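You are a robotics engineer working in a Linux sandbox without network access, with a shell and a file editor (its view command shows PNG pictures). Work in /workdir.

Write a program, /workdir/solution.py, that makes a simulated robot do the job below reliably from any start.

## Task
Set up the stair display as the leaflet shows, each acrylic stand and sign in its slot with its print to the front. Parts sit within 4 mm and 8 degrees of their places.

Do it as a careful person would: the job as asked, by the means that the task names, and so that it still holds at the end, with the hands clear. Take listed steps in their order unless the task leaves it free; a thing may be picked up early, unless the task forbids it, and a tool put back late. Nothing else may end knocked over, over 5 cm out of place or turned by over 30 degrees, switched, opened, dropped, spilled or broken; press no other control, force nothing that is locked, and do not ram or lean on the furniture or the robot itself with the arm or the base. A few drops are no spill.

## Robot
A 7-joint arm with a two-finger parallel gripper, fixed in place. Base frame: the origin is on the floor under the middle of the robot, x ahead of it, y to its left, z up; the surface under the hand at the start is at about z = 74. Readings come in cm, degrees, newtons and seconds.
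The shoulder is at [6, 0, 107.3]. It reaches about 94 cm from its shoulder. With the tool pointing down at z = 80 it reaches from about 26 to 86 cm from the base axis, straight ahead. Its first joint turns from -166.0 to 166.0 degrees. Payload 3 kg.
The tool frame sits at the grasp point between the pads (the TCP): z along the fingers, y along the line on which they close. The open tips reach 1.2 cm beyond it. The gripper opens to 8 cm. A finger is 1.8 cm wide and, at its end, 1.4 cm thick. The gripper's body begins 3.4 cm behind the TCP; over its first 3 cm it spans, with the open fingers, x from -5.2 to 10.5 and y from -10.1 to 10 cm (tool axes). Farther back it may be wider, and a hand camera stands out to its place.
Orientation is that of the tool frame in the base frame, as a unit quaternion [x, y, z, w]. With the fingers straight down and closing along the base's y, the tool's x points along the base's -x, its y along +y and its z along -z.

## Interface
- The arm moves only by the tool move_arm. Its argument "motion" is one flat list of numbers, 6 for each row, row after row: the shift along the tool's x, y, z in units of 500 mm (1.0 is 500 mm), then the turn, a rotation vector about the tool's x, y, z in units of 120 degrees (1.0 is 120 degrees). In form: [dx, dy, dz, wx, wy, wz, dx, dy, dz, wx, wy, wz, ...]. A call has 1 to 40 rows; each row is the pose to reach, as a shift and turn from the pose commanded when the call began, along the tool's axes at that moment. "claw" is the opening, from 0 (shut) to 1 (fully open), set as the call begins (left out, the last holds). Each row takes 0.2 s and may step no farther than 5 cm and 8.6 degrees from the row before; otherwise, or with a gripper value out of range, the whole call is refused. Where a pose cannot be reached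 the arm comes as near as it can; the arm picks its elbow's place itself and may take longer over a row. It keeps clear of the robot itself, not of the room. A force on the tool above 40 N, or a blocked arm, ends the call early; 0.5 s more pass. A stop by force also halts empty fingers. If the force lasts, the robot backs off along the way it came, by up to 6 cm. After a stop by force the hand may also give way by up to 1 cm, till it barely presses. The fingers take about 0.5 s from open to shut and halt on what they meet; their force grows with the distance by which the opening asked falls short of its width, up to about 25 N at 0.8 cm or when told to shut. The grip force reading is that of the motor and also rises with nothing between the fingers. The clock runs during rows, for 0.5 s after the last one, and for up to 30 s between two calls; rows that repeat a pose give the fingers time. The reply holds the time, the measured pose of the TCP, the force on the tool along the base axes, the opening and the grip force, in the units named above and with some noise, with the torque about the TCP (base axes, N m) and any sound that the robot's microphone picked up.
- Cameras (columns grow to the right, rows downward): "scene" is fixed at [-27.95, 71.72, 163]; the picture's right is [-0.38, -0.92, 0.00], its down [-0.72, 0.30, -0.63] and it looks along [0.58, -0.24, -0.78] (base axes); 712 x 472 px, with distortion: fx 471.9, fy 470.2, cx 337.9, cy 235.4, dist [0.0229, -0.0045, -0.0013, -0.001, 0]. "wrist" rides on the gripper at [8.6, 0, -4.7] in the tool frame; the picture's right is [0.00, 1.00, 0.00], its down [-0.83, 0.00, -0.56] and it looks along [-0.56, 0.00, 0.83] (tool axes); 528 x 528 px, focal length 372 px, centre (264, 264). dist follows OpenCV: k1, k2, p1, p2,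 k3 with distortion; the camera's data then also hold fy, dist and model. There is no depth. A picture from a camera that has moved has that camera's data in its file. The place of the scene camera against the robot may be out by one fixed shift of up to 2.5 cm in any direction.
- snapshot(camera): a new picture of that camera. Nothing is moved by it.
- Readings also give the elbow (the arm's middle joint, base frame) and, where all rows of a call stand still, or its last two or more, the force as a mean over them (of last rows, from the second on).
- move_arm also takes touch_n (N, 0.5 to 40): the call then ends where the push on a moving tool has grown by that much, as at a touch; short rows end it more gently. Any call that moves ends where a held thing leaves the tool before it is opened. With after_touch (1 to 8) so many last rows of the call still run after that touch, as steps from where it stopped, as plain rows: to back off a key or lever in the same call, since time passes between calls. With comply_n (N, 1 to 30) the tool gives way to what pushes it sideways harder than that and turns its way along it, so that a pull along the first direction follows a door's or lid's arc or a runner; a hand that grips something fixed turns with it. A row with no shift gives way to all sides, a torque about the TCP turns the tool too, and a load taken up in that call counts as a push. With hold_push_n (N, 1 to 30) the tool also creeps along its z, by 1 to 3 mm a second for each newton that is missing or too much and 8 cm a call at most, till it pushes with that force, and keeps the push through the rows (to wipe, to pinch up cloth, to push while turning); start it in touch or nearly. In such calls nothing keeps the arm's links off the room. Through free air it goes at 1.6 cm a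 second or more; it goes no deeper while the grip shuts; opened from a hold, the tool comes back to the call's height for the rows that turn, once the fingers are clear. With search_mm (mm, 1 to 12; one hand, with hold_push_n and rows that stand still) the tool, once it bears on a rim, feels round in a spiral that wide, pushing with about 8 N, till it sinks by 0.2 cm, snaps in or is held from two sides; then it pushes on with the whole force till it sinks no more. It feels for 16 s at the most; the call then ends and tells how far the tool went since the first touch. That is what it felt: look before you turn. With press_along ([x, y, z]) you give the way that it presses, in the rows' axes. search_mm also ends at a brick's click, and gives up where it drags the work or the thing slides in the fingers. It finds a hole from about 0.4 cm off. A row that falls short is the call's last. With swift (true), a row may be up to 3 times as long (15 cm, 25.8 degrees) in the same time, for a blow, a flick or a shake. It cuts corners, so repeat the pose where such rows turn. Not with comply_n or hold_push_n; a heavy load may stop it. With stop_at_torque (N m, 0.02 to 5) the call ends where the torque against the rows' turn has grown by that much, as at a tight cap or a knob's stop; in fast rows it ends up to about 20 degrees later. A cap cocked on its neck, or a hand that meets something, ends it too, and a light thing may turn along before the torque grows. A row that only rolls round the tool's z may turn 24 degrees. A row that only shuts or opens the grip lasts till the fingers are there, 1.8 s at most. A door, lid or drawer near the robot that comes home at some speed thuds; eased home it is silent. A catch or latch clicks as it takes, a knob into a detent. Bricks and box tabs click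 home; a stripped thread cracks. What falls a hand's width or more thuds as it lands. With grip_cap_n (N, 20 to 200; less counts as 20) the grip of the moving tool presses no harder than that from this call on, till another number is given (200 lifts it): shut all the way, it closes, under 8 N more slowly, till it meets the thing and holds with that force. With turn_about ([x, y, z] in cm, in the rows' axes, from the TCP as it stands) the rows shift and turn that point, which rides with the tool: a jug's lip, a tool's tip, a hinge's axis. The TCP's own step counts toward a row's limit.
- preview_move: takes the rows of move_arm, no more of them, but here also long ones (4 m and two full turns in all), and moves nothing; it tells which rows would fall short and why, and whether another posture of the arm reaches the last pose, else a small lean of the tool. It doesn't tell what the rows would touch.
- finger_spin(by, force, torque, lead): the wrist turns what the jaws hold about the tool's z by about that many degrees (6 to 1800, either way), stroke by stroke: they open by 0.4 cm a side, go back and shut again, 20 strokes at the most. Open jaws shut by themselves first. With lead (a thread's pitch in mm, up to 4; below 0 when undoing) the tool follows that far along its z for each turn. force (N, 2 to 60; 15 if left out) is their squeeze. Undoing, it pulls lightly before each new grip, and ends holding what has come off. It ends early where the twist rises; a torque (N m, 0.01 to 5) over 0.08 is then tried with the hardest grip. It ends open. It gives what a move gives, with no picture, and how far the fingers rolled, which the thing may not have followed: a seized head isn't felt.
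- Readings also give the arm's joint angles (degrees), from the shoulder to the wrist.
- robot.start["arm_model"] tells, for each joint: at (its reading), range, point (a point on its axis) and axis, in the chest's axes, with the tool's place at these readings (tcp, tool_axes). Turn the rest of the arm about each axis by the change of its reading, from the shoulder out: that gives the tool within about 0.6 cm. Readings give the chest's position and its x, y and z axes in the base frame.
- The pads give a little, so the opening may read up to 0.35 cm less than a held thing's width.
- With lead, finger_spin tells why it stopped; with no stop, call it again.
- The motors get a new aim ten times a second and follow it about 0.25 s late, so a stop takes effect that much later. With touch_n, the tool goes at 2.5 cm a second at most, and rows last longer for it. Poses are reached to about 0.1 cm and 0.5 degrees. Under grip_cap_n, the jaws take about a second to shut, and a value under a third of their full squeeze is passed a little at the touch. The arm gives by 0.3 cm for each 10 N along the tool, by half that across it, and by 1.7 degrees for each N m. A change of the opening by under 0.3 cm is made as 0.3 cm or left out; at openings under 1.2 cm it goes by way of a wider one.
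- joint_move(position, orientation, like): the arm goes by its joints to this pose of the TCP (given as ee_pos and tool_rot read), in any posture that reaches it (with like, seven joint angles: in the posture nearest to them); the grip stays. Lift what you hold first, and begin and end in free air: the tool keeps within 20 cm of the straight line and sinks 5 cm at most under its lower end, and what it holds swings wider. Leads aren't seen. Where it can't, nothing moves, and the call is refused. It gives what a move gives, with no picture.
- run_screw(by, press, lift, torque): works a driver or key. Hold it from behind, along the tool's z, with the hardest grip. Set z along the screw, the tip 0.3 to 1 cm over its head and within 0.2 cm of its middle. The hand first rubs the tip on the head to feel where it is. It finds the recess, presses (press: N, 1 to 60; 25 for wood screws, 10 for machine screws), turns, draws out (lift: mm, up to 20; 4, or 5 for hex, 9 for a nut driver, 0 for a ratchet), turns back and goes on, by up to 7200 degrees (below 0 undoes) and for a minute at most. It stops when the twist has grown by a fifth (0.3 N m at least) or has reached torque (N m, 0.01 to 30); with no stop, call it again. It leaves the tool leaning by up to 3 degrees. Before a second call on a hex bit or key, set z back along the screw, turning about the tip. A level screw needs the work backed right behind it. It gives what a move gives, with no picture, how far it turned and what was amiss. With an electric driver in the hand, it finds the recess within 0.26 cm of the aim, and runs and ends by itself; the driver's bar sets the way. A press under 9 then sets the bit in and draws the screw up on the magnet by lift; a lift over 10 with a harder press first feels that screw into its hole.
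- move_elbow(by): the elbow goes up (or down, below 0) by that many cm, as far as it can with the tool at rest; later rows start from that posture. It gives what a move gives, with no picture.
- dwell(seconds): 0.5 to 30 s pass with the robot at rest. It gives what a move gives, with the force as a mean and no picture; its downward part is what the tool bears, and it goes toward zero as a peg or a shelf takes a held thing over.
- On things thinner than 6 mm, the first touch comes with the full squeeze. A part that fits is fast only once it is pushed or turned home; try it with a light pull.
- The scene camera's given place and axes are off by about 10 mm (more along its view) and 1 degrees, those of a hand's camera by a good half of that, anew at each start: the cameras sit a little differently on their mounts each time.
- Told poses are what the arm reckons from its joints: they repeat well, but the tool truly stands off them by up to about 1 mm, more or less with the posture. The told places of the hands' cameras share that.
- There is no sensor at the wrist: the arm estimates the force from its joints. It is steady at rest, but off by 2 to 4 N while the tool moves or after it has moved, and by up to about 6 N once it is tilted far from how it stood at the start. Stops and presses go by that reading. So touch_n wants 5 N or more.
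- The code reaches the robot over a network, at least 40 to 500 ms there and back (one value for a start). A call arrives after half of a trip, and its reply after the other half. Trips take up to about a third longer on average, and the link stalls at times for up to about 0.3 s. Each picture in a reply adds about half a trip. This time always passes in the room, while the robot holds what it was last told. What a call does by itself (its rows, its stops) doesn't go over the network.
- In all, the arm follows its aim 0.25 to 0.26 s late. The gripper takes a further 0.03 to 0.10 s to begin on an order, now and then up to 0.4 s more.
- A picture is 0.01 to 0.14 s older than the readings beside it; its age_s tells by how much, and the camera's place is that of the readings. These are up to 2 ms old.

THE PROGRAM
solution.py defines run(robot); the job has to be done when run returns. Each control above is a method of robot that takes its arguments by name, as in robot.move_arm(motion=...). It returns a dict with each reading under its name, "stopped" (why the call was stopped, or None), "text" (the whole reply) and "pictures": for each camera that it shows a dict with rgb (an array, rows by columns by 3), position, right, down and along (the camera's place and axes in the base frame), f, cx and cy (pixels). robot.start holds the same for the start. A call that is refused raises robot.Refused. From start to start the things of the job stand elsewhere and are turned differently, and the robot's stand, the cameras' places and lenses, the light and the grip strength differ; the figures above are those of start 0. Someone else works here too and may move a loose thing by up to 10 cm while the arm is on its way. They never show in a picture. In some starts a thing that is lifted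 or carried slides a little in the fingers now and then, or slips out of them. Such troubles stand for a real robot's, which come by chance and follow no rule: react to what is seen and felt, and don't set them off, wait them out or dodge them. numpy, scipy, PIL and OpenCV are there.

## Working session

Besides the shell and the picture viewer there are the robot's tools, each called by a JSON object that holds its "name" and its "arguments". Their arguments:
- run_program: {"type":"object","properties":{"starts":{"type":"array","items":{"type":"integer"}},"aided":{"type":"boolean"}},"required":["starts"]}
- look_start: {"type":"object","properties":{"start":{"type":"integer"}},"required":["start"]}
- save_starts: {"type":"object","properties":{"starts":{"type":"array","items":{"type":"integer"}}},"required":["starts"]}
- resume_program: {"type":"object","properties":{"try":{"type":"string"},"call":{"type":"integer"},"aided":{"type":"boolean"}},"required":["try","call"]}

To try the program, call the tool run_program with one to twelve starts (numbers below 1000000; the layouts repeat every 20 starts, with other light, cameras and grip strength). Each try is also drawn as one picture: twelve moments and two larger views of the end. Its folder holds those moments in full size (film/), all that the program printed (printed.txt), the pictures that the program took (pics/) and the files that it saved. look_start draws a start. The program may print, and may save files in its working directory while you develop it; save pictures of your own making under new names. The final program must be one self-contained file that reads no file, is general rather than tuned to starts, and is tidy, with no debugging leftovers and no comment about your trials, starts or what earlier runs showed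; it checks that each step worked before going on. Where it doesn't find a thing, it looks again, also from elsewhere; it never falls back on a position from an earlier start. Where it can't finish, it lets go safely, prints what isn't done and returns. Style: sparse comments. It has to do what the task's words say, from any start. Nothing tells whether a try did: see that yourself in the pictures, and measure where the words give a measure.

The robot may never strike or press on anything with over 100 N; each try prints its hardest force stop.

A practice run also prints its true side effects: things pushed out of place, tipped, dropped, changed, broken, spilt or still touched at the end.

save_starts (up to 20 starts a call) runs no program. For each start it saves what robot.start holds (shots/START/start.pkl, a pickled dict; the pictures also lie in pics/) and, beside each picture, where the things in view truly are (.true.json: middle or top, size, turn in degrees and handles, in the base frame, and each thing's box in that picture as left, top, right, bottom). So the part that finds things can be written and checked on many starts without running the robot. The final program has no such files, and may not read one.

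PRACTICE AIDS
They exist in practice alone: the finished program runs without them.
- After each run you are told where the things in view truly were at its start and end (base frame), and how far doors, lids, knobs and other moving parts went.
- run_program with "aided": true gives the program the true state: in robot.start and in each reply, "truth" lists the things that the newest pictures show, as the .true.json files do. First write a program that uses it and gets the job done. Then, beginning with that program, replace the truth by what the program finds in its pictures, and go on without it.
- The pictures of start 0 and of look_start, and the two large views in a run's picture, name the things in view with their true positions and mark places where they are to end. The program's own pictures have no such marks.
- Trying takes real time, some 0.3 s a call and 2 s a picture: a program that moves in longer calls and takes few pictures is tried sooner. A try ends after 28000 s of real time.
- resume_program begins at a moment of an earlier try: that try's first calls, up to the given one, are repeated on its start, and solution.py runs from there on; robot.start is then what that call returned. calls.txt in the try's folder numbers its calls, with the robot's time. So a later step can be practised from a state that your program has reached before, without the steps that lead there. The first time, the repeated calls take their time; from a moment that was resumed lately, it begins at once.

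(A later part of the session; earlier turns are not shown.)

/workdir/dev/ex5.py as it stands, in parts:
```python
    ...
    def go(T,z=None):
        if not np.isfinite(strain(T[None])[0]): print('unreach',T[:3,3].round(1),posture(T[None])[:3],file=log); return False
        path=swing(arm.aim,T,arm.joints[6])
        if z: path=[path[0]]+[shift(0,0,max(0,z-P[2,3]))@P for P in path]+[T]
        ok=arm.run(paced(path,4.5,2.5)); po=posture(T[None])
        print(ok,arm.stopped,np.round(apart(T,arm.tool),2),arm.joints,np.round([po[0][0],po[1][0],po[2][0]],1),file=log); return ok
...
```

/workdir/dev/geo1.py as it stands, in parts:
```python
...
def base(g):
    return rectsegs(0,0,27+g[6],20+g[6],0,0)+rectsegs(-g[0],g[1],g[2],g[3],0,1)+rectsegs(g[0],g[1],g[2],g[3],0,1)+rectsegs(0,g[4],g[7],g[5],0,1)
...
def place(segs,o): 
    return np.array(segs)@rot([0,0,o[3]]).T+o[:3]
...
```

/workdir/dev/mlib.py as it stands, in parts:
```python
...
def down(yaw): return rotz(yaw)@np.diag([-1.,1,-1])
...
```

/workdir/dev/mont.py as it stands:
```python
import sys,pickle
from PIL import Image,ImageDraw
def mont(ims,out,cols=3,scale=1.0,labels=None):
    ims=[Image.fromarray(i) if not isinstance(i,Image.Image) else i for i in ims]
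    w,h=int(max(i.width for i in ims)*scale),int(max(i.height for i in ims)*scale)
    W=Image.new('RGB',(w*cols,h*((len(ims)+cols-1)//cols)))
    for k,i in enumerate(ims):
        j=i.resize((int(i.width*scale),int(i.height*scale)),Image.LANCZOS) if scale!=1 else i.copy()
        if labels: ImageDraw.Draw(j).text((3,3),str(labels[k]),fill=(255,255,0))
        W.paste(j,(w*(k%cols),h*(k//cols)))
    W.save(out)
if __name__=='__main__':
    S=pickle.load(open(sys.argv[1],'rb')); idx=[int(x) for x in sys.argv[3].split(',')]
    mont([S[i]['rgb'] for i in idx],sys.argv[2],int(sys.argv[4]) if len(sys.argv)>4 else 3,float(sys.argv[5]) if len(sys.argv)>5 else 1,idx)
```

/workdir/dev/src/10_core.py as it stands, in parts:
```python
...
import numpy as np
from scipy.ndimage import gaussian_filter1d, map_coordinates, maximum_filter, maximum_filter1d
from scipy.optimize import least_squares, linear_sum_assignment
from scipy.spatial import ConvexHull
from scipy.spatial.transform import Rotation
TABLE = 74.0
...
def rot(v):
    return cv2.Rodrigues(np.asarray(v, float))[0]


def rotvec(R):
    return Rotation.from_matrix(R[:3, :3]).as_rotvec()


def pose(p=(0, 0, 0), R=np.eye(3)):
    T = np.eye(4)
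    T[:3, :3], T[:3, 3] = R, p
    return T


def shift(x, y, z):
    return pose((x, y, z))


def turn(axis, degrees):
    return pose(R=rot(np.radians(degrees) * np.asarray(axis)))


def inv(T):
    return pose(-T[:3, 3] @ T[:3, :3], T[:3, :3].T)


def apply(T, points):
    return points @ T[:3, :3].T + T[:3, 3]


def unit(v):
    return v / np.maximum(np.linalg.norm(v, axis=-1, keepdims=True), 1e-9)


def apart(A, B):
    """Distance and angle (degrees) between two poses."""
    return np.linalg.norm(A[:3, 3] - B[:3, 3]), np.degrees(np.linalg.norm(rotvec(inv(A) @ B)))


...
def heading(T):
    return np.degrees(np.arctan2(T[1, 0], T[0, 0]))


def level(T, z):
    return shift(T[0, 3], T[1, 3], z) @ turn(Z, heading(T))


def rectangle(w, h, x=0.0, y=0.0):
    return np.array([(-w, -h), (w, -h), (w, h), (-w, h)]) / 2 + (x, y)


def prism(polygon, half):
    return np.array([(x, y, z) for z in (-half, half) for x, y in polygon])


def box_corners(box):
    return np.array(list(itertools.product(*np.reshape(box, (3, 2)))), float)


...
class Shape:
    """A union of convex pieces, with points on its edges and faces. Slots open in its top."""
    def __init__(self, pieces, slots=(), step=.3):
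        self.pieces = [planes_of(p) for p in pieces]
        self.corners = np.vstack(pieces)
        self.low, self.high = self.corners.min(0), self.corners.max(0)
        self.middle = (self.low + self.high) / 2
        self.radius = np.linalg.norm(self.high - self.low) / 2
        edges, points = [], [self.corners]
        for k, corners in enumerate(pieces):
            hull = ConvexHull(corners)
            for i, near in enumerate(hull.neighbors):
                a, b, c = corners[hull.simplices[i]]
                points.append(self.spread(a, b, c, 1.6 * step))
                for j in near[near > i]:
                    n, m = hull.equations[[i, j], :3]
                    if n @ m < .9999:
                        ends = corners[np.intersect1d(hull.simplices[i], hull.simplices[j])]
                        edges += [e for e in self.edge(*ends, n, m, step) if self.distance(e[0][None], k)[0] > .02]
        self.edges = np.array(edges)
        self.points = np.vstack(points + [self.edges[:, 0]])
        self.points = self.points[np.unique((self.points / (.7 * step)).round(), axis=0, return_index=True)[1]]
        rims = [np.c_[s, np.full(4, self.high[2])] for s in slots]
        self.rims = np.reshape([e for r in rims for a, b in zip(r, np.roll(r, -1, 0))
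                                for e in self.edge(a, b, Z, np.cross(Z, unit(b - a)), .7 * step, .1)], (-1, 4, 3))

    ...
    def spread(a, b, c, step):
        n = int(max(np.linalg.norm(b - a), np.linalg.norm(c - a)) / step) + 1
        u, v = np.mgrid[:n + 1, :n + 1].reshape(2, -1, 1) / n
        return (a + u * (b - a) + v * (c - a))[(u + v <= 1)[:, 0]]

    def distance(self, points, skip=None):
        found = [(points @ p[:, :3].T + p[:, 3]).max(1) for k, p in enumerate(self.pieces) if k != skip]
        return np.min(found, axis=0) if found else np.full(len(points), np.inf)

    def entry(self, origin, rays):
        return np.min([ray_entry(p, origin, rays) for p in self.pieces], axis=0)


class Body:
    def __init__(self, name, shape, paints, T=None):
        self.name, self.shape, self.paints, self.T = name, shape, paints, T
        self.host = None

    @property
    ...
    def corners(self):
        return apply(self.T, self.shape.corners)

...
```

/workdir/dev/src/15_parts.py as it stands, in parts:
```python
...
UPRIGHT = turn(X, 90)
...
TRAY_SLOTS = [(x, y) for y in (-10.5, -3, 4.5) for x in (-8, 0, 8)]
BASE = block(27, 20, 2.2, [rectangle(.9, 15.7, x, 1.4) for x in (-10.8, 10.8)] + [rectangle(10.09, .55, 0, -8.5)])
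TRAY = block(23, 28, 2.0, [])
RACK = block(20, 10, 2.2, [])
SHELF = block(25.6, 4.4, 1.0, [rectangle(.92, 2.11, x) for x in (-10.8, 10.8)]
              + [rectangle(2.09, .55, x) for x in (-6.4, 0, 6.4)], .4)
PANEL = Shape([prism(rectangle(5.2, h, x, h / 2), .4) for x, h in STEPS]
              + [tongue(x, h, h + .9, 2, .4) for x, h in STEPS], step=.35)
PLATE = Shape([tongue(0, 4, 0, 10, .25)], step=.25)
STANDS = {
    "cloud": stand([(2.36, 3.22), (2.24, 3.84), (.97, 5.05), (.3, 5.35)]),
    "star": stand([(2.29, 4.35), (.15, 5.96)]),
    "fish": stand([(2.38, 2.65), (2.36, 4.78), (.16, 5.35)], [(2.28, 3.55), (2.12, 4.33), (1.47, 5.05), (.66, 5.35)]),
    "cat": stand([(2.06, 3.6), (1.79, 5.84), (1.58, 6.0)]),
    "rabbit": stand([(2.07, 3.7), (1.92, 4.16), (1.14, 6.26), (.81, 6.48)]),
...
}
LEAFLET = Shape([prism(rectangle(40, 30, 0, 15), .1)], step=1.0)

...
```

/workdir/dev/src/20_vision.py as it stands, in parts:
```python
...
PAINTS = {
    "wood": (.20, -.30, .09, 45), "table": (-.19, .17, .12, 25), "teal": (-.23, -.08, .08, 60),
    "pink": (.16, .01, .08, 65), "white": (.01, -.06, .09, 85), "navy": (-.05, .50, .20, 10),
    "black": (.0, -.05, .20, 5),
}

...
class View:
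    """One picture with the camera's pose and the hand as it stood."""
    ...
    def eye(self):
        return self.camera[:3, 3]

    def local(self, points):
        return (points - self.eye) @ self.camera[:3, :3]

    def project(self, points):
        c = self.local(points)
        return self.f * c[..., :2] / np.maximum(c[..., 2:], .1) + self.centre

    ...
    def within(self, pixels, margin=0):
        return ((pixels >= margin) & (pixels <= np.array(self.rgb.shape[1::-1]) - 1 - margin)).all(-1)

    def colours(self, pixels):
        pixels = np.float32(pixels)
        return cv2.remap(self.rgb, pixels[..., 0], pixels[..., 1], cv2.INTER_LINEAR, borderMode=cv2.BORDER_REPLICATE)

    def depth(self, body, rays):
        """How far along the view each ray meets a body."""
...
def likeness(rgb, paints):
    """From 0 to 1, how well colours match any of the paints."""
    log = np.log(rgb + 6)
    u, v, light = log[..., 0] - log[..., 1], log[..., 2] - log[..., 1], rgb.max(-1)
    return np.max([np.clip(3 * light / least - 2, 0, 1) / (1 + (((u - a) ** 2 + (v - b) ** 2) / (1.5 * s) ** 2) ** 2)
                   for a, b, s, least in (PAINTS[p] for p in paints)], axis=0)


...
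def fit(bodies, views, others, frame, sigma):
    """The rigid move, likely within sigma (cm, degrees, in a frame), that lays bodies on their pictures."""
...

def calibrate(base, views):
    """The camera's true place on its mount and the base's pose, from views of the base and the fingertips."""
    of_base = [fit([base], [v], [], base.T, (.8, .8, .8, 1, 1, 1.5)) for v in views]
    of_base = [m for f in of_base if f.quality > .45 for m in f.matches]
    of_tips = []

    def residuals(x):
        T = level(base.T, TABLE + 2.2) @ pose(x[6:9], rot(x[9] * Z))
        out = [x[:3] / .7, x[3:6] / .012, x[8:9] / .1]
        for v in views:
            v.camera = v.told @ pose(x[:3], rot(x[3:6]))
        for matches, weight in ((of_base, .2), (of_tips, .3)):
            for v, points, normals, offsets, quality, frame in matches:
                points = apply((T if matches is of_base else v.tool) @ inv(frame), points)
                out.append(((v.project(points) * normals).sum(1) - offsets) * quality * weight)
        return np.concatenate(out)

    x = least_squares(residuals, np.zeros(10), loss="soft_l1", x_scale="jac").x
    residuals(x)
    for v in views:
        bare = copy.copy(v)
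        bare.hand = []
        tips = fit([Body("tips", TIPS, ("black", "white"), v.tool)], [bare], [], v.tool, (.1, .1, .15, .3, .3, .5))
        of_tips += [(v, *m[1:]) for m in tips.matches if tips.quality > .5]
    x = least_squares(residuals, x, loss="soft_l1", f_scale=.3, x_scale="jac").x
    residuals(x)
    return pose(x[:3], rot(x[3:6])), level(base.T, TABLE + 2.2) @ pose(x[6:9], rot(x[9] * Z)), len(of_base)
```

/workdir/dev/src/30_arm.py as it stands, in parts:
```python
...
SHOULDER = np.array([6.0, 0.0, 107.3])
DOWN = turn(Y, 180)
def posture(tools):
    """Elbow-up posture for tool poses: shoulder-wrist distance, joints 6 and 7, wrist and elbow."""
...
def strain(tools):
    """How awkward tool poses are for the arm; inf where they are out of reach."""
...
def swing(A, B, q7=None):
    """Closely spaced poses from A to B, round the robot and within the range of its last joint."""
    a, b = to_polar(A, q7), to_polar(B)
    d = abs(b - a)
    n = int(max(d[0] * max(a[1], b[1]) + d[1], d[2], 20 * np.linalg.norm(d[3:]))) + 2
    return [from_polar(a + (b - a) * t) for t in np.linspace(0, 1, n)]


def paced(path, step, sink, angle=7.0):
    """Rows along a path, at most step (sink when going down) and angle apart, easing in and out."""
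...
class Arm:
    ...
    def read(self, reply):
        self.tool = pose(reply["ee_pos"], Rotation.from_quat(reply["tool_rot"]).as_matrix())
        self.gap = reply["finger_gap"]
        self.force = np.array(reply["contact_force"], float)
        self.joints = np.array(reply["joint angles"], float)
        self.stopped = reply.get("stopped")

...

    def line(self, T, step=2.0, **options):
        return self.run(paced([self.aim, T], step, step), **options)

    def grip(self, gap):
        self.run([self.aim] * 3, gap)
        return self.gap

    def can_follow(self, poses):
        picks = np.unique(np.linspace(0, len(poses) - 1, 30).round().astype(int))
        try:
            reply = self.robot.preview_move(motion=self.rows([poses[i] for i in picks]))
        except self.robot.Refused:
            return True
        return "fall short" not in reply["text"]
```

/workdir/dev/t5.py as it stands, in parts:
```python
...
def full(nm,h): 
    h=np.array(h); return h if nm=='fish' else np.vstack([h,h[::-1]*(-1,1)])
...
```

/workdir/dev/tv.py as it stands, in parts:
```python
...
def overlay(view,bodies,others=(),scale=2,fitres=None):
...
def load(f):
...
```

```bash
cd /workdir/dev/src
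python3 - <<'EOF'
p='15_parts.py'
s=open(p).read()
s=s.replace("LEAFLET = Shape([prism(rectangle(40, 30, 0, 15), .1)], step=1.0)","LEAFLET = Shape([prism(rectangle(42, 29.7, 0, 14.85), .1)], step=.8)")
s+='''
# The leaflet's rows from the front to the back, each from left to right.
ROWS = (("frog", "price", "bird"), ("cat", "rabbit", "bear"), ("cloud", "star", "fish"))
'''
open(p,'w').write(s)
p='20_vision.py'
s=open(p).read()
s=s.replace('''    "black": (.0, -.05, .20, 5),
''','''    "black": (.0, -.05, .20, 5), "bear": (.40, -.43, .08, 35), "star": (1.25, -.19, .3, 50),
    "cat": (.56, -1.08, .22, 60), "fish": (.33, .44, .14, 45), "frog": (-.43, -.58, .16, 40),
    "cloud": (-.45, .30, .09, 50), "bird": (.20, -1.17, .22, 60), "rabbit": (.50, .08, .12, 60),
    "price": (.05, -.08, .12, 60),
''')
s=s.replace('''"wood": (.20, -.30, .09, 45)''','''"wood": (.20, -.29, .09, 45)''')
s+='''

class Chart:
    """The pictures laid flat on a level plane, two cells to the centimetre."""

    def __init__(self, views, z, low, high):
        self.low, self.z = np.asarray(low, float), z
        grid = np.stack(np.meshgrid(*[np.arange(a, b, .5) for a, b in zip(low, high)], [z], indexing="ij"), -1)[:, :, 0]
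        self.layers = []
        for view in views:
            pixels = view.project(grid)
            seen = view.within(pixels, 2) & (view.local(grid)[..., 2] > 5)
            rays = view.rays(pixels[seen])
            seen[seen] = np.all([np.isinf(view.depth(b, rays)) for b in view.hand] + [np.ones(len(rays))], axis=0)
            self.layers.append((view.colours(pixels), seen))
        self.count = sum(seen for _, seen in self.layers)

    def of(self, *paints):
        total = sum(likeness(rgb, paints) * seen for rgb, seen in self.layers)
        return np.float32(total / np.maximum(self.count, 1))

    def without(self, *paints):
        return np.float32(self.count > 0) - self.of(*paints)

    def match(self, tests, count, spacing, turns=180):
        """Best poses for a pattern: each test is a map with boxes, and holes in them, where it should be high."""
        u = np.stack(np.mgrid[-26:26.1:.5, -26:26.1:.5], -1)
        best, angle = np.zeros((2, *self.count.shape))
        for a in range(0, turns, 4):
            v = u @ rot(np.radians(a) * Z)[:2, :2]
            value = 1.0
            for image, *boxes in tests:
                inside = [(abs(v - (x, y)) <= (w / 2, h / 2)).all(-1) for w, h, x, y in boxes]
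                kernel = np.float32(inside[0] & ~inside[-1] if len(inside) > 1 else inside[0])
                value = value * cv2.filter2D(image, -1, kernel / kernel.sum(), borderType=cv2.BORDER_CONSTANT)
            angle[value > best] = a
            best = np.maximum(best, value)
        peaks = np.argwhere((best == maximum_filter(best, int(4 * spacing) + 1)) & (best > .25))
        peaks = sorted(map(tuple, peaks), key=lambda c: -best[c])[:count]
        return [shift(*(self.low + .5 * np.array(c)), self.z) @ turn(Z, angle[c]) for c in peaks]

    def blocks(self, shape, inside, outside, count):
        w, d = (shape.high - shape.low)[:2]
        return self.match([(inside, (w, d, 0, 0)), (outside, (w + 2.6, d + 2.6, 0, 0), (w + .6, d + .6, 0, 0))],
                          count, min(3, d / 3))
'''
open(p,'w').write(s)
EOF
cat > 40_grasp.py <<'EOF'


# ---------------------------------------------------------------- the hand and its grips

def finger_boxes(gap):
    g = gap / 2
    return [(-.9, .9, g, g + 1.45, -.7, 1.2), (-1, 1, g, g + 2, -1.6, -.7), (-1.05, 1.05, g, g + 2.6, -3.4, -1.6)]


def hand_boxes(gap):
    """The hand's half with y above zero: fingers, palm, motor, camera, its stalk and the wrist."""
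    y = max(9.3, 6.1 + gap / 2)
    return np.array(finger_boxes(gap) + [
        (-1.8, 1.8, -y, y, -4.8, -3.35), (-2.3, 2.3, -y, y, -12, -4.8), (-4.2, 0, -1.8, 1.8, -9, -3.65),
        (-5.3, 0, -1.8, 1.8, -9, -4.35), (6.7, 10.6, -1.8, 1.8, -7.4, -3.35), (0, 9, -1.2, 1.2, -11, -5.5),
        (-5, 5, -5, 5, -30, -10)]).reshape(-1, 3, 2)


def hand_points(gap):
    points = np.vstack([np.stack(np.meshgrid(*[np.linspace(a, b, int((b - a) / 2.5) + 2) for a, b in box]), -1)
                        .reshape(-1, 3) for box in hand_boxes(gap)])
    return np.vstack([points, points * (1, -1, 1)])


FINGER = Shape([box_corners(b) for b in finger_boxes(0)], step=1.0)


def forearm_balls(tools):
    wrist, way = posture(tools)[3:]
    return np.stack([wrist - way * d for d in (0, 9, 18)], 1)


def clearance(tools, gaps, points, support=TABLE):
    """Room between hand poses and points, up to 1 cm. Fingertips may come down to the support's height."""
    room = np.ones(len(tools))
    for i, (T, gap, balls) in enumerate(zip(tools, gaps, forearm_balls(tools))):
        boxes = hand_boxes(gap)
        middle, half = boxes.mean(2), (boxes[..., 1] - boxes[..., 0]) / 2
        lowest = T[2, 3] + middle @ (T[2, :3] * (1, -np.sign(T[2, 1]), 1) * (1, np.sign(T[2, 1]), 1) * (1, 0, 1)) \
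            - abs(T[2, 1]) * middle[:, 1] - half @ abs(T[2, :3])
        if lowest[0] < TABLE - .1:
            room[i] = 0
            continue
        room[i] = min(1, lowest[1:].min() - TABLE, balls[:, 2].min() - 7 - TABLE)
        near = points[points[:, 2] > min(lowest.min(), balls[:, 2].min() - 7) - 1]
        if len(near) and room[i] > 0:
            if balls[:, 2].min() - 8 < near[:, 2].max():
                room[i] = min(room[i], np.sqrt(((near[::4, None] - balls) ** 2).sum(2).min()) - 7)
            p = (near - T[:3, 3]) @ T[:3, :3]
            p[:, 1] = abs(p[:, 1])
            keep = (p[:, 2] < 2.2) & (p[:, 1] < 11) & (p[:, 0] > -6.3) & (p[:, 0] < 11.6)
            d = np.linalg.norm(np.maximum(abs(p[keep, None] - middle) - half, 0), axis=2)
            d[near[keep, 2] < support + .12, 0] = 1
            room[i] = min(room[i], d.min(initial=1))
    return room


Grip = namedtuple("Grip", "tool width cost flat")


def pinch(tcp, way, across, width, cost, flat=False):
    return [Grip(pose(tcp, np.array([np.cross(y, way), y, way]).T), width, cost, flat) for y in (across, -across)]


def face_grips(shape, centre, angles, overlaps, cost=0.0):
    """Grips on the two faces, coming in over the outline toward a point of it."""
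    grips = []
    for angle in angles:
        way = rot(np.radians(angle) * Z) @ -Y
        rim = centre + way * (shape.entry(centre - 30 * way, way[None])[0] - 30)
        for overlap in overlaps:
            grips += pinch(rim + way * (overlap - 1.2), way, Z, shape.high[2] - shape.low[2],
                           cost + (max(2.2 - overlap, 0) / .8) ** 2 + (angle / 60) ** 2 * (abs(angle) < 60))
    return grips


def edge_grips(site, width, tilts, depths, cost):
    """Grips across an upright part's width, with the site that far behind the fingertips."""
    ways = [rot(np.radians(tilt) * X) @ -Y for tilt in tilts]
    return [g for way in ways for depth in depths
            for g in pinch(site + way * (depth - 1.2), way, X, width, cost + (max(1.3 - depth, 0) / .7) ** 2)]


def flat_grips(shape, site, across, width, tilts, cost, sides=(1, -1), lift=.07):
    """Grips across a part that lies on a face, with the fingertips just off what it lies on."""
    pad = np.mgrid[-.88:.89:.11, -.6:1.21:.1].reshape(2, -1).T
    half, along = (shape.high[2] - shape.low[2]) / 2, np.cross(across, Z)
    grips = []
    for side, tilt in itertools.product(sides, tilts):
        way = rot(np.radians(tilt) * across) @ (-side * Z)
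        points = pad @ np.array([np.cross(across, way), way])
        height = side * points[:, 2] - (side * points[:, 2]).min() + lift
        touching = points[height < 2 * half].mean(0)
        rise = lift - half - (side * points[:, 2]).min()
        grips += pinch(site - along * (touching @ along) + side * rise * Z, way, across, width, cost, True)
    return grips


def both(*angles):
    return sorted({a * s for a in angles for s in (1, -1)})


def stand_grips(shape):
    right, left = (shape.corners[shape.corners[:, 0] * s > (shape.corners[:, 0] * s).max() - .03] for s in (1, -1))
    shorter = min((right, left), key=lambda side: np.ptp(side[:, 1]))
    site = np.array([shape.middle[0], shorter[:, 1].mean(), 0])
    width = shape.high[0] - shape.low[0]
    depths = (.6, .95, 1.3)
    if np.ptp(shorter[:, 1]) > 2:
        site[1], depths = shorter[:, 1].max(), (1.1, 1.4, 1.8, 2.3)
    grips = face_grips(shape, 3.6 * Y, both(0, 15, 30, 45, 75), (1.0, 1.25, 1.5, 1.8, 2.2, 2.7))
    grips += edge_grips(site, width, both(0, 8, 15, 24, 35, 45), depths, 1.0)
    site[1] = min(site[1], 4.35)
    return grips + flat_grips(shape, site, X, width, both(0, 15, 25, 35, 40, 45, 50), 1.5)


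LYING = both(0, 15, 25, 35, 42, 48)
GRIPS = {shape: stand_grips(shape) for shape in STANDS.values()}
GRIPS[PANEL] = (face_grips(PANEL, np.array([5.2, 8, 0]), both(0, 15, 30, 45), (2.4, 3.2, 3.9))
                + face_grips(PANEL, np.array([0, 4, 0]), (0, 15, 30, 45), (1.8, 2.6), .3)
                + edge_grips(np.array([5.2, 10.3, 0]), 5.2, both(0, 10, 20, 27, 34, 41, 48), (1.6, 2.0, 2.4), .7)
                + flat_grips(PANEL, np.array([5.2, 8.7, 0]), X, 5.2, LYING, 1.5)
                + flat_grips(PANEL, np.array([0, 3.8, 0]), Y, 7.6, both(0, 20), 2.5)
                + flat_grips(PANEL, np.array([-5.2, 2.0, 0]), Y, 4.0, both(0, 20), 3.0))
GRIPS[SHELF] = [g for x in (0, -3.2, 3.2, -7, 7) for g in flat_grips(
    SHELF, np.array([x, 0, -.5]), Y, 4.4, both(0, 12, 25, 38), (x / 4) ** 2, lift=.14)]
GRIPS[SHELF] += [g for s in (1, -1) for tilt in both(0, 25) for way in [rot(np.radians(tilt) * Z) @ (s * Y)]
                 for g in pinch(np.array([3.2, -1.4 * s, -.5]), way, Z, 1.0, 2.0)]
GRIPS[PLATE] = (face_grips(PLATE, 2 * Y, both(0, 15, 180), (.9, 1.05, 1.2, 1.4, 1.7, 2.2))
                + [g for x in (-1, 1) for g in face_grips(PLATE, np.array([3.2 * x, 2.2, 0]),
                                                          [-x * a for a in (0, 35, 45, 55, 90)], (1.2, 1.7, 2.4), 1)]
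                + [g for x in (-3.8, 0, 3.8) for g in flat_grips(PLATE, np.array([x, 2, 0]), Y, 4.0, LYING, 1.5)])
EOF
python3 - <<'EOF'
p='40_grasp.py'
s=open(p).read()
a=s.index("        lowest = T[2, 3] + middle @"); b=s.index("        if lowest[0] <")
s=s[:a]+"        lowest = T[2, 3] + middle @ (T[2, 0], -abs(T[2, 1]), T[2, 2]) - half @ abs(T[2, :3])\n"+s[b:]
open(p,'w').write(s)
EOF
cat > 50_world.py <<'EOF'


# ---------------------------------------------------------------- what stands where, and what to do next

class Seat(namedtuple("Seat", "slot proper host local depth")):
    """A place for a part: in a slot of that depth, or lying on the table."""

    @property
    def T(self):
        return self.local if self.host is None else self.host.T @ self.local


Step = namedtuple("Step", "cost part grip seat release")


class World:
    def __init__(self):
        self.base = Body("base", BASE, ("wood",))
        self.tray = Body("tray", TRAY, ("wood",))
        self.rack = Body("rack", RACK, ("wood",))
        self.leaflet = Body("leaflet", LEAFLET, ("white",))
        self.panels = [Body("side panel", PANEL, ("pink",)) for _ in range(2)]
        self.shelves = [Body("shelf", SHELF, ("teal",)) for _ in range(3)]
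        self.stands = [Body(name, shape, ("white", name)) for name, shape in STANDS.items()]
        self.plate = Body("name plate", PLATE, ("navy",))
        self.parts = [*self.panels, *self.shelves, *self.stands, self.plate]
        self.bodies = [self.base, self.tray, self.rack, self.leaflet, *self.parts]
        self.bare = np.zeros((0, 2))

    def known(self, *without):
        return [b for b in self.bodies if b.T is not None and b not in without]

    def group(self, body):
        """A body and all that rides on it."""
        return [body] + [r for b in self.known() if b.host is body for r in self.group(b)]

    def move(self, body, move):
        for b in self.group(body):
            b.T = move @ b.T

    def holder(self, slot):
        return next((p for p in self.parts if p.seat and p.seat.slot == slot), None)

    def points(self, *without):
        return np.vstack([apply(b.T, b.shape.points) for b in self.known(*without)])

    def seats(self, part):
        """The slots that are free for a part, in every way that it goes in."""
        def ways(slot, host, T, depth, final=False):
            return [Seat(slot, final and not a, host, T @ turn(Z, a) @ UPRIGHT, depth) for a in (0, 180)]

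        seats = []
        if part.shape is PANEL:
            for s in (-1, 1):
                seats += ways(("groove", s), self.base, shift(10.8 * s, 1.4, -1.2) @ turn(Z, 90), 1.2, True)
                seats += ways(("rack", s), self.rack, shift(0, 3 * s, -1.2), 1.2)
        elif part.shape is SHELF:
            seats = [Seat(("step", k), True, self.base, shift(0, 1.4 + y, h - .2) @ turn(Z, a), .9)
                     for k, (y, h) in enumerate(STEPS) for a in (0, 180)]
        elif part.shape is PLATE:
            seats = ways("front", self.base, shift(0, -8.5, -1.2), 1.2, True)
            seats += ways("tray", self.tray, shift(0, 11.75, -1), 1.0)
            seats += [s._replace(proper=False, local=s.local @ shift(0, 5, 0) @ turn(Z, a) @ shift(0, -2, 0))
                      for s in seats for a in (90, -90)]
        else:
            for k, (x, y) in enumerate(TRAY_SLOTS):
                seats += ways(("tray", k), self.tray, shift(x, y, -1), 1.0)
            for k, j in itertools.product(range(3), range(3)):
                shelf = self.holder(("step", k))
                if shelf:
                    way = round(shelf.T[:3, 0] @ self.base.T[:3, 0])
                    T = turn(Z, 90 - 90 * way) @ shift(6.4 * (j - 1), 0, -1)
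                    seats += ways(("shelf", k, j), shelf, T, 1.0, ROWS[k][j] == part.name)
        return [s for s in seats if s.host.T is not None and self.holder(s.slot) in (None, part)]

    def table_seats(self, part):
        """Ways to lay a part on the freest spots of the table."""
        points = self.points(part)[::5, :2]
        room = cKDTree(points).query(self.bare)[0]
        radius = np.linalg.norm(self.bare - SHOULDER[:2], axis=1)
        value = np.minimum(room, 16) - .15 * abs(radius - 56) - .05 * np.linalg.norm(self.bare - part.middle[:2], axis=1)
        value[room < min(part.shape.radius + 2, 11)] = -np.inf
        seats = []
        while len(seats) < 48 and len(value) and np.isfinite(value.max()):
            spot = self.bare[value.argmax()]
            value[np.linalg.norm(self.bare - spot, axis=1) < 14] = -np.inf
            for a, flip in itertools.product(range(0, 360, 45), (0, 180)):
                T = shift(*spot, TABLE + np.ptp(part.shape.corners[:, 2]) / 2) @ turn(Z, a) @ turn(Y, flip)
                T = T @ shift(*-part.shape.middle)
                if part.shape.distance(apply(inv(T), np.c_[points, np.full(len(points), TABLE + .2)])).min() > 1.5:
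                    seats.append(Seat(None, False, None, T, 0.0))
        return seats

    def costs(self, part, T, points, wanted, limit=np.inf):
        """For each of a part's grips, the cost of having the hand on it at pose T."""
        grips = GRIPS[part.shape]
        tools = T @ np.array([g.tool for g in grips])
        tilt = np.degrees(np.arccos(np.clip(-tools[:, 2, 2], -1, 1)))
        cost = strain(tools) + (tilt / 45) ** 2 + 3 * np.clip(-tools[:, 2, 0] - .1, 0, 1) ** 2
        cost[(tilt > 62) | ~wanted | (cost > limit)] = np.inf
        check = np.flatnonzero(np.isfinite(cost))
        if len(check):
            points = points[np.linalg.norm(points[:, :2] - apply(T, part.shape.middle)[:2], axis=1) < 42]
            room = clearance(tools[check], [max(1.3, grips[i].width + .55) for i in check], points,
                             apply(T, part.shape.corners)[:, 2].min())
            cost[check] += np.where(room > .1, (np.clip(.6 - room, 0, 1) / .28) ** 2, np.inf)
        return cost

    def releases(self, part, seat):
        """Poses, relative to the seat, in which a part may be let go to drop the rest of the way."""
        found = [(0.0, np.eye(4))]
        if seat.proper and part.shape not in (PANEL, SHELF):
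            found.append((.8, shift(0, seat.depth - .6, 0)))
            found += [(1.5 + (lean / 7) ** 2, shift(0, seat.depth, 0) @ turn(X, lean) @ shift(0, -.5, 0))
                      for lean in ((0, 4, 7, 10) if part.shape is PLATE else (4,))]
        return found

    def steps(self, part, seats):
        """Ways to take a part straight to one of the seats, the best first."""
        grips, points = GRIPS[part.shape], self.points(part)
        start = np.array([g.cost for g in grips]) + part.doubts
        start = start + self.costs(part, part.T, points, np.isfinite(start))
        steps = []
        for seat in seats:
            for extra, release in self.releases(part, seat):
                cost = start + extra + self.costs(part, seat.T @ release, points, np.isfinite(start))
                steps += [Step(cost[i], part, i, seat, release) for i in np.flatnonzero(np.isfinite(cost))]
        return sorted(steps, key=lambda s: s.cost)

    def detours(self, part, goals):
        """First steps of the ways to a goal on which the part is put down and gripped anew, the best first."""
        grips, points = GRIPS[part.shape], self.points(part)
        own = np.array([g.cost for g in grips]) + HOP
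        every = np.ones(len(grips), bool)
        start = own + part.doubts + self.costs(part, part.T, points, every)
        if not np.isfinite(start).any():
            return []
        seats = [s for s in self.seats(part) if not s.proper and part.shape is not SHELF] + self.table_seats(part)
        seats = [s for s in seats if max(apart(s.T, part.T)) > 1]
        if not seats:
            return []
        table = np.array([self.costs(part, s.T, points, every) for s in seats])
        finish = np.min([extra + self.costs(part, s.T @ release, points, every)
                         for s in goals for extra, release in self.releases(part, s)], axis=0)
        for _ in range(4):
            left = (table + own + finish).min(1)
            finish = np.minimum(finish, (table + left[:, None]).min(0))
        cost = start + table + left[:, None]
        order = [np.unravel_index(i, cost.shape) for i in np.argsort(cost, axis=None)[:200]]
        return [Step(cost[k, i], part, i, seats[k], np.eye(4)) for k, i in order if np.isfinite(cost[k, i])]


HOP = 5.0
EOF
python3 - <<'EOF'
p='10_core.py'
s=open(p).read()
s=s.replace("from scipy.spatial import ConvexHull","from scipy.spatial import ConvexHull, cKDTree")
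s=s.replace('''        self.host = None
''','''        self.host = self.seat = None
        self.doubts = 0.0

    def sit(self, seat):
        self.seat, self.host, self.T = seat, seat.host, seat.T

    @property
    def root(self):
        return self.host.root if self.host else self
''')
open(p,'w').write(s)
EOF
cd /workdir; cat >> dev/tv.py <<'EOF'
import json
def truth_world(n):
    T=[]
    for f in glob.glob(f'/workdir/shots/{n}/pics/*.true.json'):
        d=json.load(open(f)); d=d if isinstance(d,list) else d.get('things',d)
        T+=[t for t in d if not any(t['name']==u['name'] and t['centre']==u['centre'] for u in T)]
    w=World(); P=lambda t,z: pose((*t['centre'][:2],z))@turn(Z,t['yaw'])
    g=lambda s:[t for t in T if s in t['name']]
    w.base.T=P(g('display base')[0],76.2); w.tray.T=P(g('frog')[0],76)@shift(0,3,0)
    ps=g('panel'); a=P(ps[0],76.2)
    if len(ps)>1: a[:2,3]=np.mean([p['centre'][:2] for p in ps],0)
    else: a=a@shift(0,-3,0)
    w.rack.T=a
    for p,s in zip(w.panels,(-1,1)): p.sit([q for q in w.seats(p) if q.slot==('rack',s)][0])
    for s,t in zip(w.shelves,g('shelf')): s.T=P(t,75)
    for k,nm in enumerate(['bear','star','cat','fish','frog','cloud','bird','rabbit','price']):
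        p=[s for s in w.stands if s.name==nm][0]; p.sit([q for q in w.seats(p) if q.slot==('tray',k)][0])
    w.plate.sit([q for q in w.seats(w.plate) if q.slot=='tray'][0])
    return w
def show(st):
    g=GRIPS[st.part.shape][st.grip]; T=st.seat.T@st.release@g.tool; A=st.part.T@g.tool
    return f"{st.part.name[:6]} c{st.cost:.1f} w{g.width:.1f} tcp{g.tool[:3,3].round(1)} tilt{np.degrees(np.arccos(-A[2,2])):.0f}/{np.degrees(np.arccos(-T[2,2])):.0f} {st.seat.slot} rel{st.release[1,3]:.1f}/{np.degrees(rotvec(st.release)[0]):.0f}"
EOF
cat > dev/t8.py <<'EOF'
exec(open('/workdir/dev/tv.py').read())
print({k:len(v) for k,v in zip(list(STANDS)+['panel','shelf','plate'],GRIPS.values())})
order=sys.argv[1].split(',')
for n in map(int,sys.argv[2:]):
    w=truth_world(n); t0=time.time(); out=[]
    w.bare=np.array([w.base.T[:2,3]*k for k in (.6,.7)])
    for nm in ['side panel']*2+['shelf']*3+order+['name plate']:
        parts=[p for p in w.parts if p.name==nm and p.T is not None and not (p.seat and p.seat.proper)]
        if not parts: out.append('none'); continue
        def goals(p):
            g=[s for s in w.seats(p) if s.proper]
            return [s for s in g if s.slot==g[0].slot] if nm=='shelf' else g
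        for k in range(4):
            if not goals(parts[0]): break
            st=sorted([s for p in parts for s in w.steps(p,goals(p))[:1]],key=lambda s:s.cost)
            if not st: st=sorted([s for p in parts for s in w.detours(p,goals(p))[:1]],key=lambda s:s.cost)
            if not st: out.append(nm+' FAIL'); parts[0].sit(goals(parts[0])[0]); break
            st=st[0]; out.append(show(st) if len(sys.argv)<4 else f"{st.cost:.1f}{'' if st.seat.proper else '*'}"); st.part.sit(st.seat)
            if st.seat.proper: break
    print(n,round(time.time()-t0,1),*out,sep='\n' if len(sys.argv)<4 else ' ')
EOF
python3 dev/t8.py cloud,star,fish,cat,rabbit,bear,frog,bird,price 2;python3 dev/t8.py cloud,star,fish,cat,rabbit,bear,frog,bird,price $(seq 0 19)
```

```text
{'cloud': 226, 'star': 226, 'fish': 226, 'cat': 226, 'rabbit': 226, 'bear': 226, 'frog': 226, 'price': 248, 'bird': 226, 'panel': 204, 'shelf': 152, 'plate': 252}
2
6.8
side p c0.8 w0.8 tcp[ 5.7 10.   0. ] tilt15/15 ('groove', -1) rel0.0/0
side p c1.7 w5.2 tcp[ 5.2  9.9 -0.2] tilt27/27 ('groove', 1) rel0.0/0
shelf c0.0 w4.4 tcp[-0.   0.   0.3] tilt0/0 ('step', 0) rel0.0/0
shelf c0.0 w4.4 tcp[-0.   0.   0.3] tilt0/0 ('step', 1) rel0.0/0
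shelf c3.7 w4.4 tcp[7.1 0.  0.5] tilt12/12 ('step', 2) rel0.0/0
cloud c0.0 w0.5 tcp[0.  4.4 0. ] tilt0/0 ('shelf', 2, 0) rel0.0/0
star c0.2 w0.5 tcp[0. 5. 0.] tilt0/0 ('shelf', 2, 1) rel0.0/0
fish c0.1 w0.5 tcp[0.  4.4 0. ] tilt0/0 ('shelf', 2, 2) rel0.0/0
cat c1.4 w0.5 tcp[-1.1  5.5  0. ] tilt30/30 ('shelf', 1, 0) rel0.0/0
rabbit c1.9 w0.5 tcp[0.7 6.2 0. ] tilt15/15 ('shelf', 1, 1) rel0.4/0
bear c2.5 w0.5 tcp[0.4 5.1 0. ] tilt15/16 ('shelf', 1, 2) rel0.5/4
frog c2.9 w4.1 tcp[ 0.   3.5 -0. ] tilt15/15 ('shelf', 0, 0) rel0.0/0
bird c2.3 w4.1 tcp[ 0.   3.6 -0. ] tilt15/15 ('shelf', 0, 2) rel0.0/0
price c2.6 w4.8 tcp[0.  5.5 0. ] tilt8/8 ('shelf', 0, 1) rel0.0/0
name p c5.8 w0.5 tcp[0.  4.3 0. ] tilt0/7 front rel0.7/7
{'cloud': 226, 'star': 226, 'fish': 226, 'cat': 226, 'rabbit': 226, 'bear': 226, 'frog': 226, 'price': 248, 'bird': 226, 'panel': 204, 'shelf': 152, 'plate': 252}
0 6.2 1.1 14.3* 1.0 0.0 2.5 0.0 0.0 0.1 0.0 1.7 1.9 2.7 2.1 2.0 2.5 5.4
1 6.5 0.8 12.7* 0.4 0.0 0.0 0.0 0.0 0.2 0.2 1.6 1.9 2.8 2.4 2.6 3.3 5.4
2 6.5 0.8 1.7 0.0 0.0 3.7 0.0 0.2 0.1 1.4 1.9 2.5 2.9 2.3 2.6 5.8
3 2.1 1.8 4.3 0.0 0.3 none 0.0 0.0 0.0 2.7 1.5 2.5 name plate FAIL
4 6.4 1.2 15.4* 0.4 0.0 0.0 0.7 0.0 0.3 0.2 1.7 1.9 2.5 2.8 2.4 2.5 5.4
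5 5.7 0.1 0.6 0.1 0.0 0.1 0.0 0.1 0.0 1.7 1.9 2.5 2.5 2.0 2.5 5.5
6 6.4 0.9 2.4 0.1 0.0 0.4 0.0 0.1 0.0 1.4 1.9 2.5 2.8 2.2 2.6 5.9
7 5.4 0.9 2.1 0.0 0.0 0.4 0.0 0.0 0.0 1.7 1.9 2.5 1.8 1.6 2.5 6.1
8 5.6 0.0 0.2 0.1 0.0 0.1 0.0 0.1 0.0 1.4 1.9 2.6 2.5 2.7 2.7 5.4
9 6.3 0.9 2.3 0.1 0.0 0.0 0.0 0.2 0.1 1.4 1.9 2.5 3.0 4.4 2.8 6.1
10 5.8 0.0 1.0 0.1 0.1 0.0 0.0 0.2 0.0 1.4 1.9 2.5 2.5 2.0 2.5 5.4
11 4.9 0.4 1.9 0.0 0.0 0.1 0.0 0.0 0.0 1.7 1.9 2.5 1.7 1.5 2.5 8.2
12 6.1 0.2 1.2 0.1 0.0 0.0 0.0 0.2 0.1 1.4 1.9 2.5 3.1 4.4 2.9 6.3
13 6.0 0.0 0.4 0.1 0.0 0.0 0.1 0.3 0.2 1.4 1.9 2.6 3.0 4.4 2.8 5.9
14 6.0 0.0 0.9 0.0 0.0 0.0 0.0 0.1 0.0 1.7 1.9 2.5 2.2 2.0 2.5 5.4
15 5.9 0.3 0.7 0.0 0.0 0.0 0.2 0.3 0.3 1.7 1.9 2.6 3.2 2.8 2.7 5.4
16 6.5 0.5 1.4 0.1 0.2 0.4 0.1 0.3 0.1 1.4 1.9 2.6 4.2 4.1 4.2 5.4
17 6.4 0.0 0.9 0.0 0.1 0.1 0.1 0.3 0.1 1.7 1.9 2.6 4.3 4.0 3.7 5.4
18 5.7 0.5 11.8* 0.0 0.0 0.0 0.1 0.0 0.0 0.0 1.7 1.9 2.5 1.7 1.6 2.5 5.6
19 5.0 0.0 1.4 0.1 0.8 0.0 0.3 0.2 0.2 1.7 1.9 2.5 5.3 2.6 3.5 6.0
```

```bash
cd /workdir/dev/src
python3 - <<'EOF'
p='20_vision.py'
s=open(p).read()
a=s.index("def calibrate("); b=s.index("class Chart:")
s=s[:a]+'''def calibrate(base, views, mount, doubt):
    """The camera's true place on its mount and the base's pose, from views of the base and the fingertips."""
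    of_base, of_tips = [], []
    for v in views:
        v.camera = v.told @ mount
        found = fit([base], [v], [], base.T, doubt * np.array([.8, .8, .8, 1, 1, 1.5]))
        of_base += found.matches if found.quality > .45 else []
        bare = copy.copy(v)
        bare.hand = []
        tips = Body("tips", TIPS, ("black", "white"), v.tool)
        found = fit([tips], [bare], [], v.tool, doubt * np.array([.4, .4, .4, .7, .7, .7]))
        of_tips += [(v, *m[1:]) for m in found.matches if found.quality > .55]
    start = level(base.T, TABLE + 2.2)

    def residuals(x):
        T = start @ pose(x[6:9], rot(x[9] * Z))
        out = [x[:3] / .7, x[3:6] / .012, x[6:] / (5, 5, .08, 1)]
        for v in views:
            v.camera = v.told @ pose(x[:3], rot(x[3:6]))
        for matches, weight in ((of_base, .2), (of_tips, .3)):
            for v, points, normals, offsets, quality, frame in matches:
                points = apply((T if matches is of_base else v.tool) @ inv(frame), points)
                out.append(((v.project(points) * normals).sum(1) - offsets) * quality * weight)
        return np.concatenate(out)

    x = np.r_[mount[:3, 3], rotvec(mount), np.zeros(4)]
    for scale in (1, .2):
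        x = least_squares(residuals, x, loss="soft_l1", f_scale=scale, x_scale="jac").x
    residuals(x)
    return pose(x[:3], rot(x[3:6])), start @ pose(x[6:9], rot(x[9] * Z))


def face_colours(body, view, others, points):
    """Colours at those points of a body that a view shows."""
    points = apply(body.T, points)
    pixels, depth = view.project(points), view.local(points)[:, 2]
    rays = view.rays(pixels)
    seen = view.within(pixels, 2) & (depth > 2)
    for other in (*others, *view.hand):
        seen &= view.depth(other, rays) > depth - .1
    return view.colours(pixels[None])[0][seen]


def printed_share(body, views, others, side):
    """The share of one face that is not of the part's own colour; None if that face is not seen."""
    low, high = body.shape.low, body.shape.high
    x, y = np.meshgrid(np.linspace(.55 * low[0], .55 * high[0], 14), np.linspace(1.5, .8 * high[1], 12))
    points = np.c_[x.ravel(), y.ravel(), np.full(x.size, side * high[2])]
    colours = [face_colours(body, v, others, points) for v in views
               if side * unit(v.eye - body.middle) @ body.T[:3, 2] > .3]
    if sum(map(len, colours)) < 40:
        return None
    return np.mean(likeness(np.vstack(colours), body.paints[:1]) < .2)


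class Evidence:
    """Where a view shows a lost part's colours that no known thing accounts for."""

    def __init__(self, view, paints, others):
        self.view = view
        size = view.rgb.shape[0] // 3
        rays = view.rays(np.mgrid[:size, :size].reshape(2, -1).T[:, ::-1] * 3 + 1.0)
        self.depth, alike = np.full(len(rays), 999.0), np.zeros(len(rays), bool)
        for body in (*others, *view.hand):
            depth = view.depth(body, rays)
            alike = np.where(depth < self.depth, body in view.hand or body.paints[0] == paints[0], alike)
            self.depth = np.minimum(self.depth, depth)
        self.depth = self.depth.reshape(size, size)
        like = likeness(cv2.resize(view.rgb, (size, size), interpolation=cv2.INTER_AREA), paints)
        self.value = np.where(maximum_filter(alike.reshape(size, size), 3), np.minimum(like - .45, 0), like - .45)

    def at(self, points, value=None):
        c = self.view.local(points)
        pixels = self.view.f * c[..., :2] / np.maximum(c[..., 2:], .1) + self.view.centre
        u, v = np.moveaxis(np.clip(pixels / 3, 0, len(self.depth) - 1).astype(int), -1, 0)
        seen = self.view.within(pixels) & (c[..., 2] < self.depth[v, u] + .6)
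        return (self.value if value is None else value)[v, u] * seen


def seeds(evidence, centre, reach):
    """Places in space where the views agree that something unaccounted for is."""
    grid = np.mgrid[-reach:reach:.6, -reach:reach:.6, .3:15:.6].reshape(3, -1).T + (*centre[:2], TABLE)
    votes = np.array([e.at(grid, cv2.GaussianBlur(np.maximum(e.value, 0), (0, 0), 3)) for e in evidence])
    votes = np.sqrt(votes).sum(0) - .5 * np.sqrt(votes).max(0)
    found = []
    while len(found) < 3 and votes.max() > .25:
        found.append(grid[votes.argmax()])
        votes[np.linalg.norm(grid - found[-1], axis=1) < 5] = 0
    return found


def silhouette_search(shape, evidence, places, levels):
    """Poses in which a shape covers most evidence, by a random search from flat and from leaning poses."""
    random = np.random.default_rng(1)
    points, normals = shape.skin[:, 0] - shape.middle, shape.skin[:, 1]

    def value(p, R):
        world, facing = points @ R.transpose(0, 2, 1) + p[:, None], normals @ R.transpose(0, 2, 1)
        total = sum((e.at(world) * np.maximum(facing @ unit(e.view.eye - p)[..., None], 0)[..., 0]).mean(1)
                    for e in evidence)
        return total - .1 * np.maximum(TABLE - .1 - world[..., 2].min(1), 0)

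    n = 4000
    R = Rotation.random(n, random).as_matrix()
    R[::2] = Rotation.from_euler("yz", np.c_[np.pi * random.integers(2, size=n), 7 * random.random(n)][::2]).as_matrix()
    p = np.array(places)[random.integers(len(places), size=n)]
    p -= np.einsum("nij,nj->ni", R, .6 * points[random.integers(len(points), size=n)])
    p[::2, 2] = levels[abs(p[::2, 2:] + random.normal(size=(n // 2, 1)) - levels).argmin(1)] + np.ptp(shape.corners[:, 2]) / 2
    best = value(p, R)
    for keep, width in [(120, 1), (120, .8), (60, .7), (60, .5), (40, .5), (40, .35), (30, .3), (30, .2), (30, .15), (30, .1)]:
        order = np.argsort(-best)[:keep]
        p, R, best = p[order], R[order], best[order]
        spin = random.normal(size=(keep * 25, 3)) * width * (1.2 / shape.radius + .1)
        step = random.normal(size=(keep * 25, 3)) * width * .8
        spin[::2, :2] = step[::2, 2] = 0
        q, Q = np.repeat(p, 25, 0) + step, Rotation.from_rotvec(spin).as_matrix() @ np.repeat(R, 25, 0)
        tried = value(q, Q).reshape(keep, 25)
        pick, better = tried.argmax(1) + 25 * np.arange(keep), tried.max(1) > best
        p[better], R[better], best[better] = q[pick][better], Q[pick][better], tried.max(1)[better]
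    found = []
    for i in np.argsort(-best):
        T = pose(p[i], R[i])
        if best[i] > max(.03, .6 * best.max()) and all(d > 1 or w > 15 for d, w in (apart(T, F) for F, _ in found)):
            found.append((T, best[i]))
    return [(T @ shift(*-shape.middle), score) for T, score in found[:8]]


'''+s[b:]
open(p,'w').write(s)
p='10_core.py'
s=open(p).read()
s=s.replace('''        edges, points = [], [self.corners]
''','''        edges, points, faces = [], [self.corners], []
''')
s=s.replace('''                points.append(self.spread(a, b, c, 1.6 * step))
''','''                points.append(self.spread(a, b, c, 1.6 * step))
                faces.append((a, b, c, hull.equations[i, :3]))
''')
s=s.replace('''        rims = [np.c_''','''        self.skin = self.scatter(np.array(faces), 160)
        rims = [np.c_''')
s=s.replace('''    def distance(self, points''','''    def scatter(self, faces, count):
        """Points spread evenly over the outer faces, with their normals."""
        area = np.cumsum(np.linalg.norm(np.cross(faces[:, 1] - faces[:, 0], faces[:, 2] - faces[:, 0]), axis=1))
        i = np.arange(count) + .5
        a, b, c, n = faces[np.searchsorted(area, area[-1] * i / count)].transpose(1, 0, 2)
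        u, v = np.sqrt(i * .7549 % 1)[:, None], (i * .5698 % 1)[:, None]
        points = a + u * (b - a) + u * v * (c - b)
        return np.stack([points, n], 1)[self.distance(points + .02 * n) > 0]

    def distance(self, points''')
s=s.replace("import gaussian_filter1d, map_coordinates, maximum_filter,","import gaussian_filter1d, maximum_filter,")
open(p,'w').write(s)
EOF
cat > 60_hand.py <<'EOF'


# ---------------------------------------------------------------- moving about and looking

class Trouble(Exception):
    """A step did not work; what is known of the things has been brought up to date."""


class Dropped(Trouble):
    pass


class Relief:
    """Heights of the known things, widened by a margin."""

    def __init__(self, points):
        self.height = np.full((300, 300), TABLE)
        np.maximum.at(self.height, self.cells(points), points[:, 2])
        self.height = maximum_filter(self.height, 5)

    @staticmethod
    def cells(points):
        return tuple(np.moveaxis(np.clip(points[..., :2] + 150, 0, 299).astype(int), -1, 0))

    def lift(self, tools, points):
        """How far each pose has to rise for the hand, with these points on it, to pass over everything."""
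        tools = np.array(tools)
        ring = np.array([(0, 0, -7), (5, 0, -4), (-5, 0, -4), (0, 5, -4), (0, -5, -4)])
        points = np.concatenate([points @ tools[:, :3, :3].transpose(0, 2, 1) + tools[:, None, :3, 3],
                                 (forearm_balls(tools)[:, :, None] + ring).reshape(len(tools), -1, 3)], 1)
        return np.maximum((self.height[self.cells(points)] + 1.8 - points[..., 2]).max(1), 0)


class Hand:
    """The arm with its camera, moving among the known things."""

    def __init__(self, robot, world):
        self.robot, self.world, self.arm = robot, world, Arm(robot)
        self.camera = inv(self.arm.tool) @ View(robot.start["pictures"]["wrist"]).told
        self.mount, self.balance = np.eye(4), np.ones(3)
        self.held, self.hold, self.grip = None, None, None

    def snap(self):
        view = View(self.robot.snapshot(camera="wrist")["pictures"]["wrist"], self.mount, self.balance)
        view.tool = view.told @ inv(self.camera)
        view.hand = [Body("finger", FINGER, ("black",), view.tool @ turn(Z, a) @ shift(0, self.arm.gap / 2, 0))
                     for a in (0, 180)]
        if self.held:
            self.held.T = view.tool @ inv(self.hold)
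        return view

    def bulk(self, gap):
        points = hand_points(gap)
        return np.vstack([points, apply(inv(self.hold), self.held.shape.points[::7])]) if self.held else points

    def relief(self):
        return Relief(self.world.points(self.held))

    def above(self, T, gap):
        return shift(0, 0, self.relief().lift([T], self.bulk(gap))[0]) @ T

    def route(self, A, B, gap, q7=None):
        """Straight up, over whatever is in the way, and straight down."""
        path = swing(A, B, q7)
        z = np.array([T[2, 3] for T in path])
        high = z + self.relief().lift(path, self.bulk(gap))
        high = (high - .4 * abs(np.arange(len(z)) - np.arange(len(z))[:, None])).max(1)
        high = np.minimum(np.maximum.accumulate(high), np.maximum.accumulate(high[::-1])[::-1])
        return [shift(0, 0, h - T[2, 3]) @ T for T, h in zip(path, high)]

    def run(self, poses, gap=None, **options):
        reached = self.arm.run(poses, gap, **options)
        if self.held:
            self.held.T = self.arm.tool @ inv(self.hold)
            if self.arm.gap < self.grip.width - .3 - .1 * self.grip.width or "left the tool" in (self.arm.stopped or ""):
                raise Dropped(f"the {self.held.name} slipped out of the fingers")
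        return reached

    def line(self, T, step=2.0, **options):
        return self.run(paced([self.arm.aim, T], step, step), **options)

    def travel(self, T, gap=None):
        start = self.arm.aim
        path = self.route(start, T, max(self.arm.gap, gap or 0), self.arm.joints[6])
        legs = [([start, path[0]], 2.5), (path, 3.2 if self.held else 4.5), ([path[-1], T], 1.4)]
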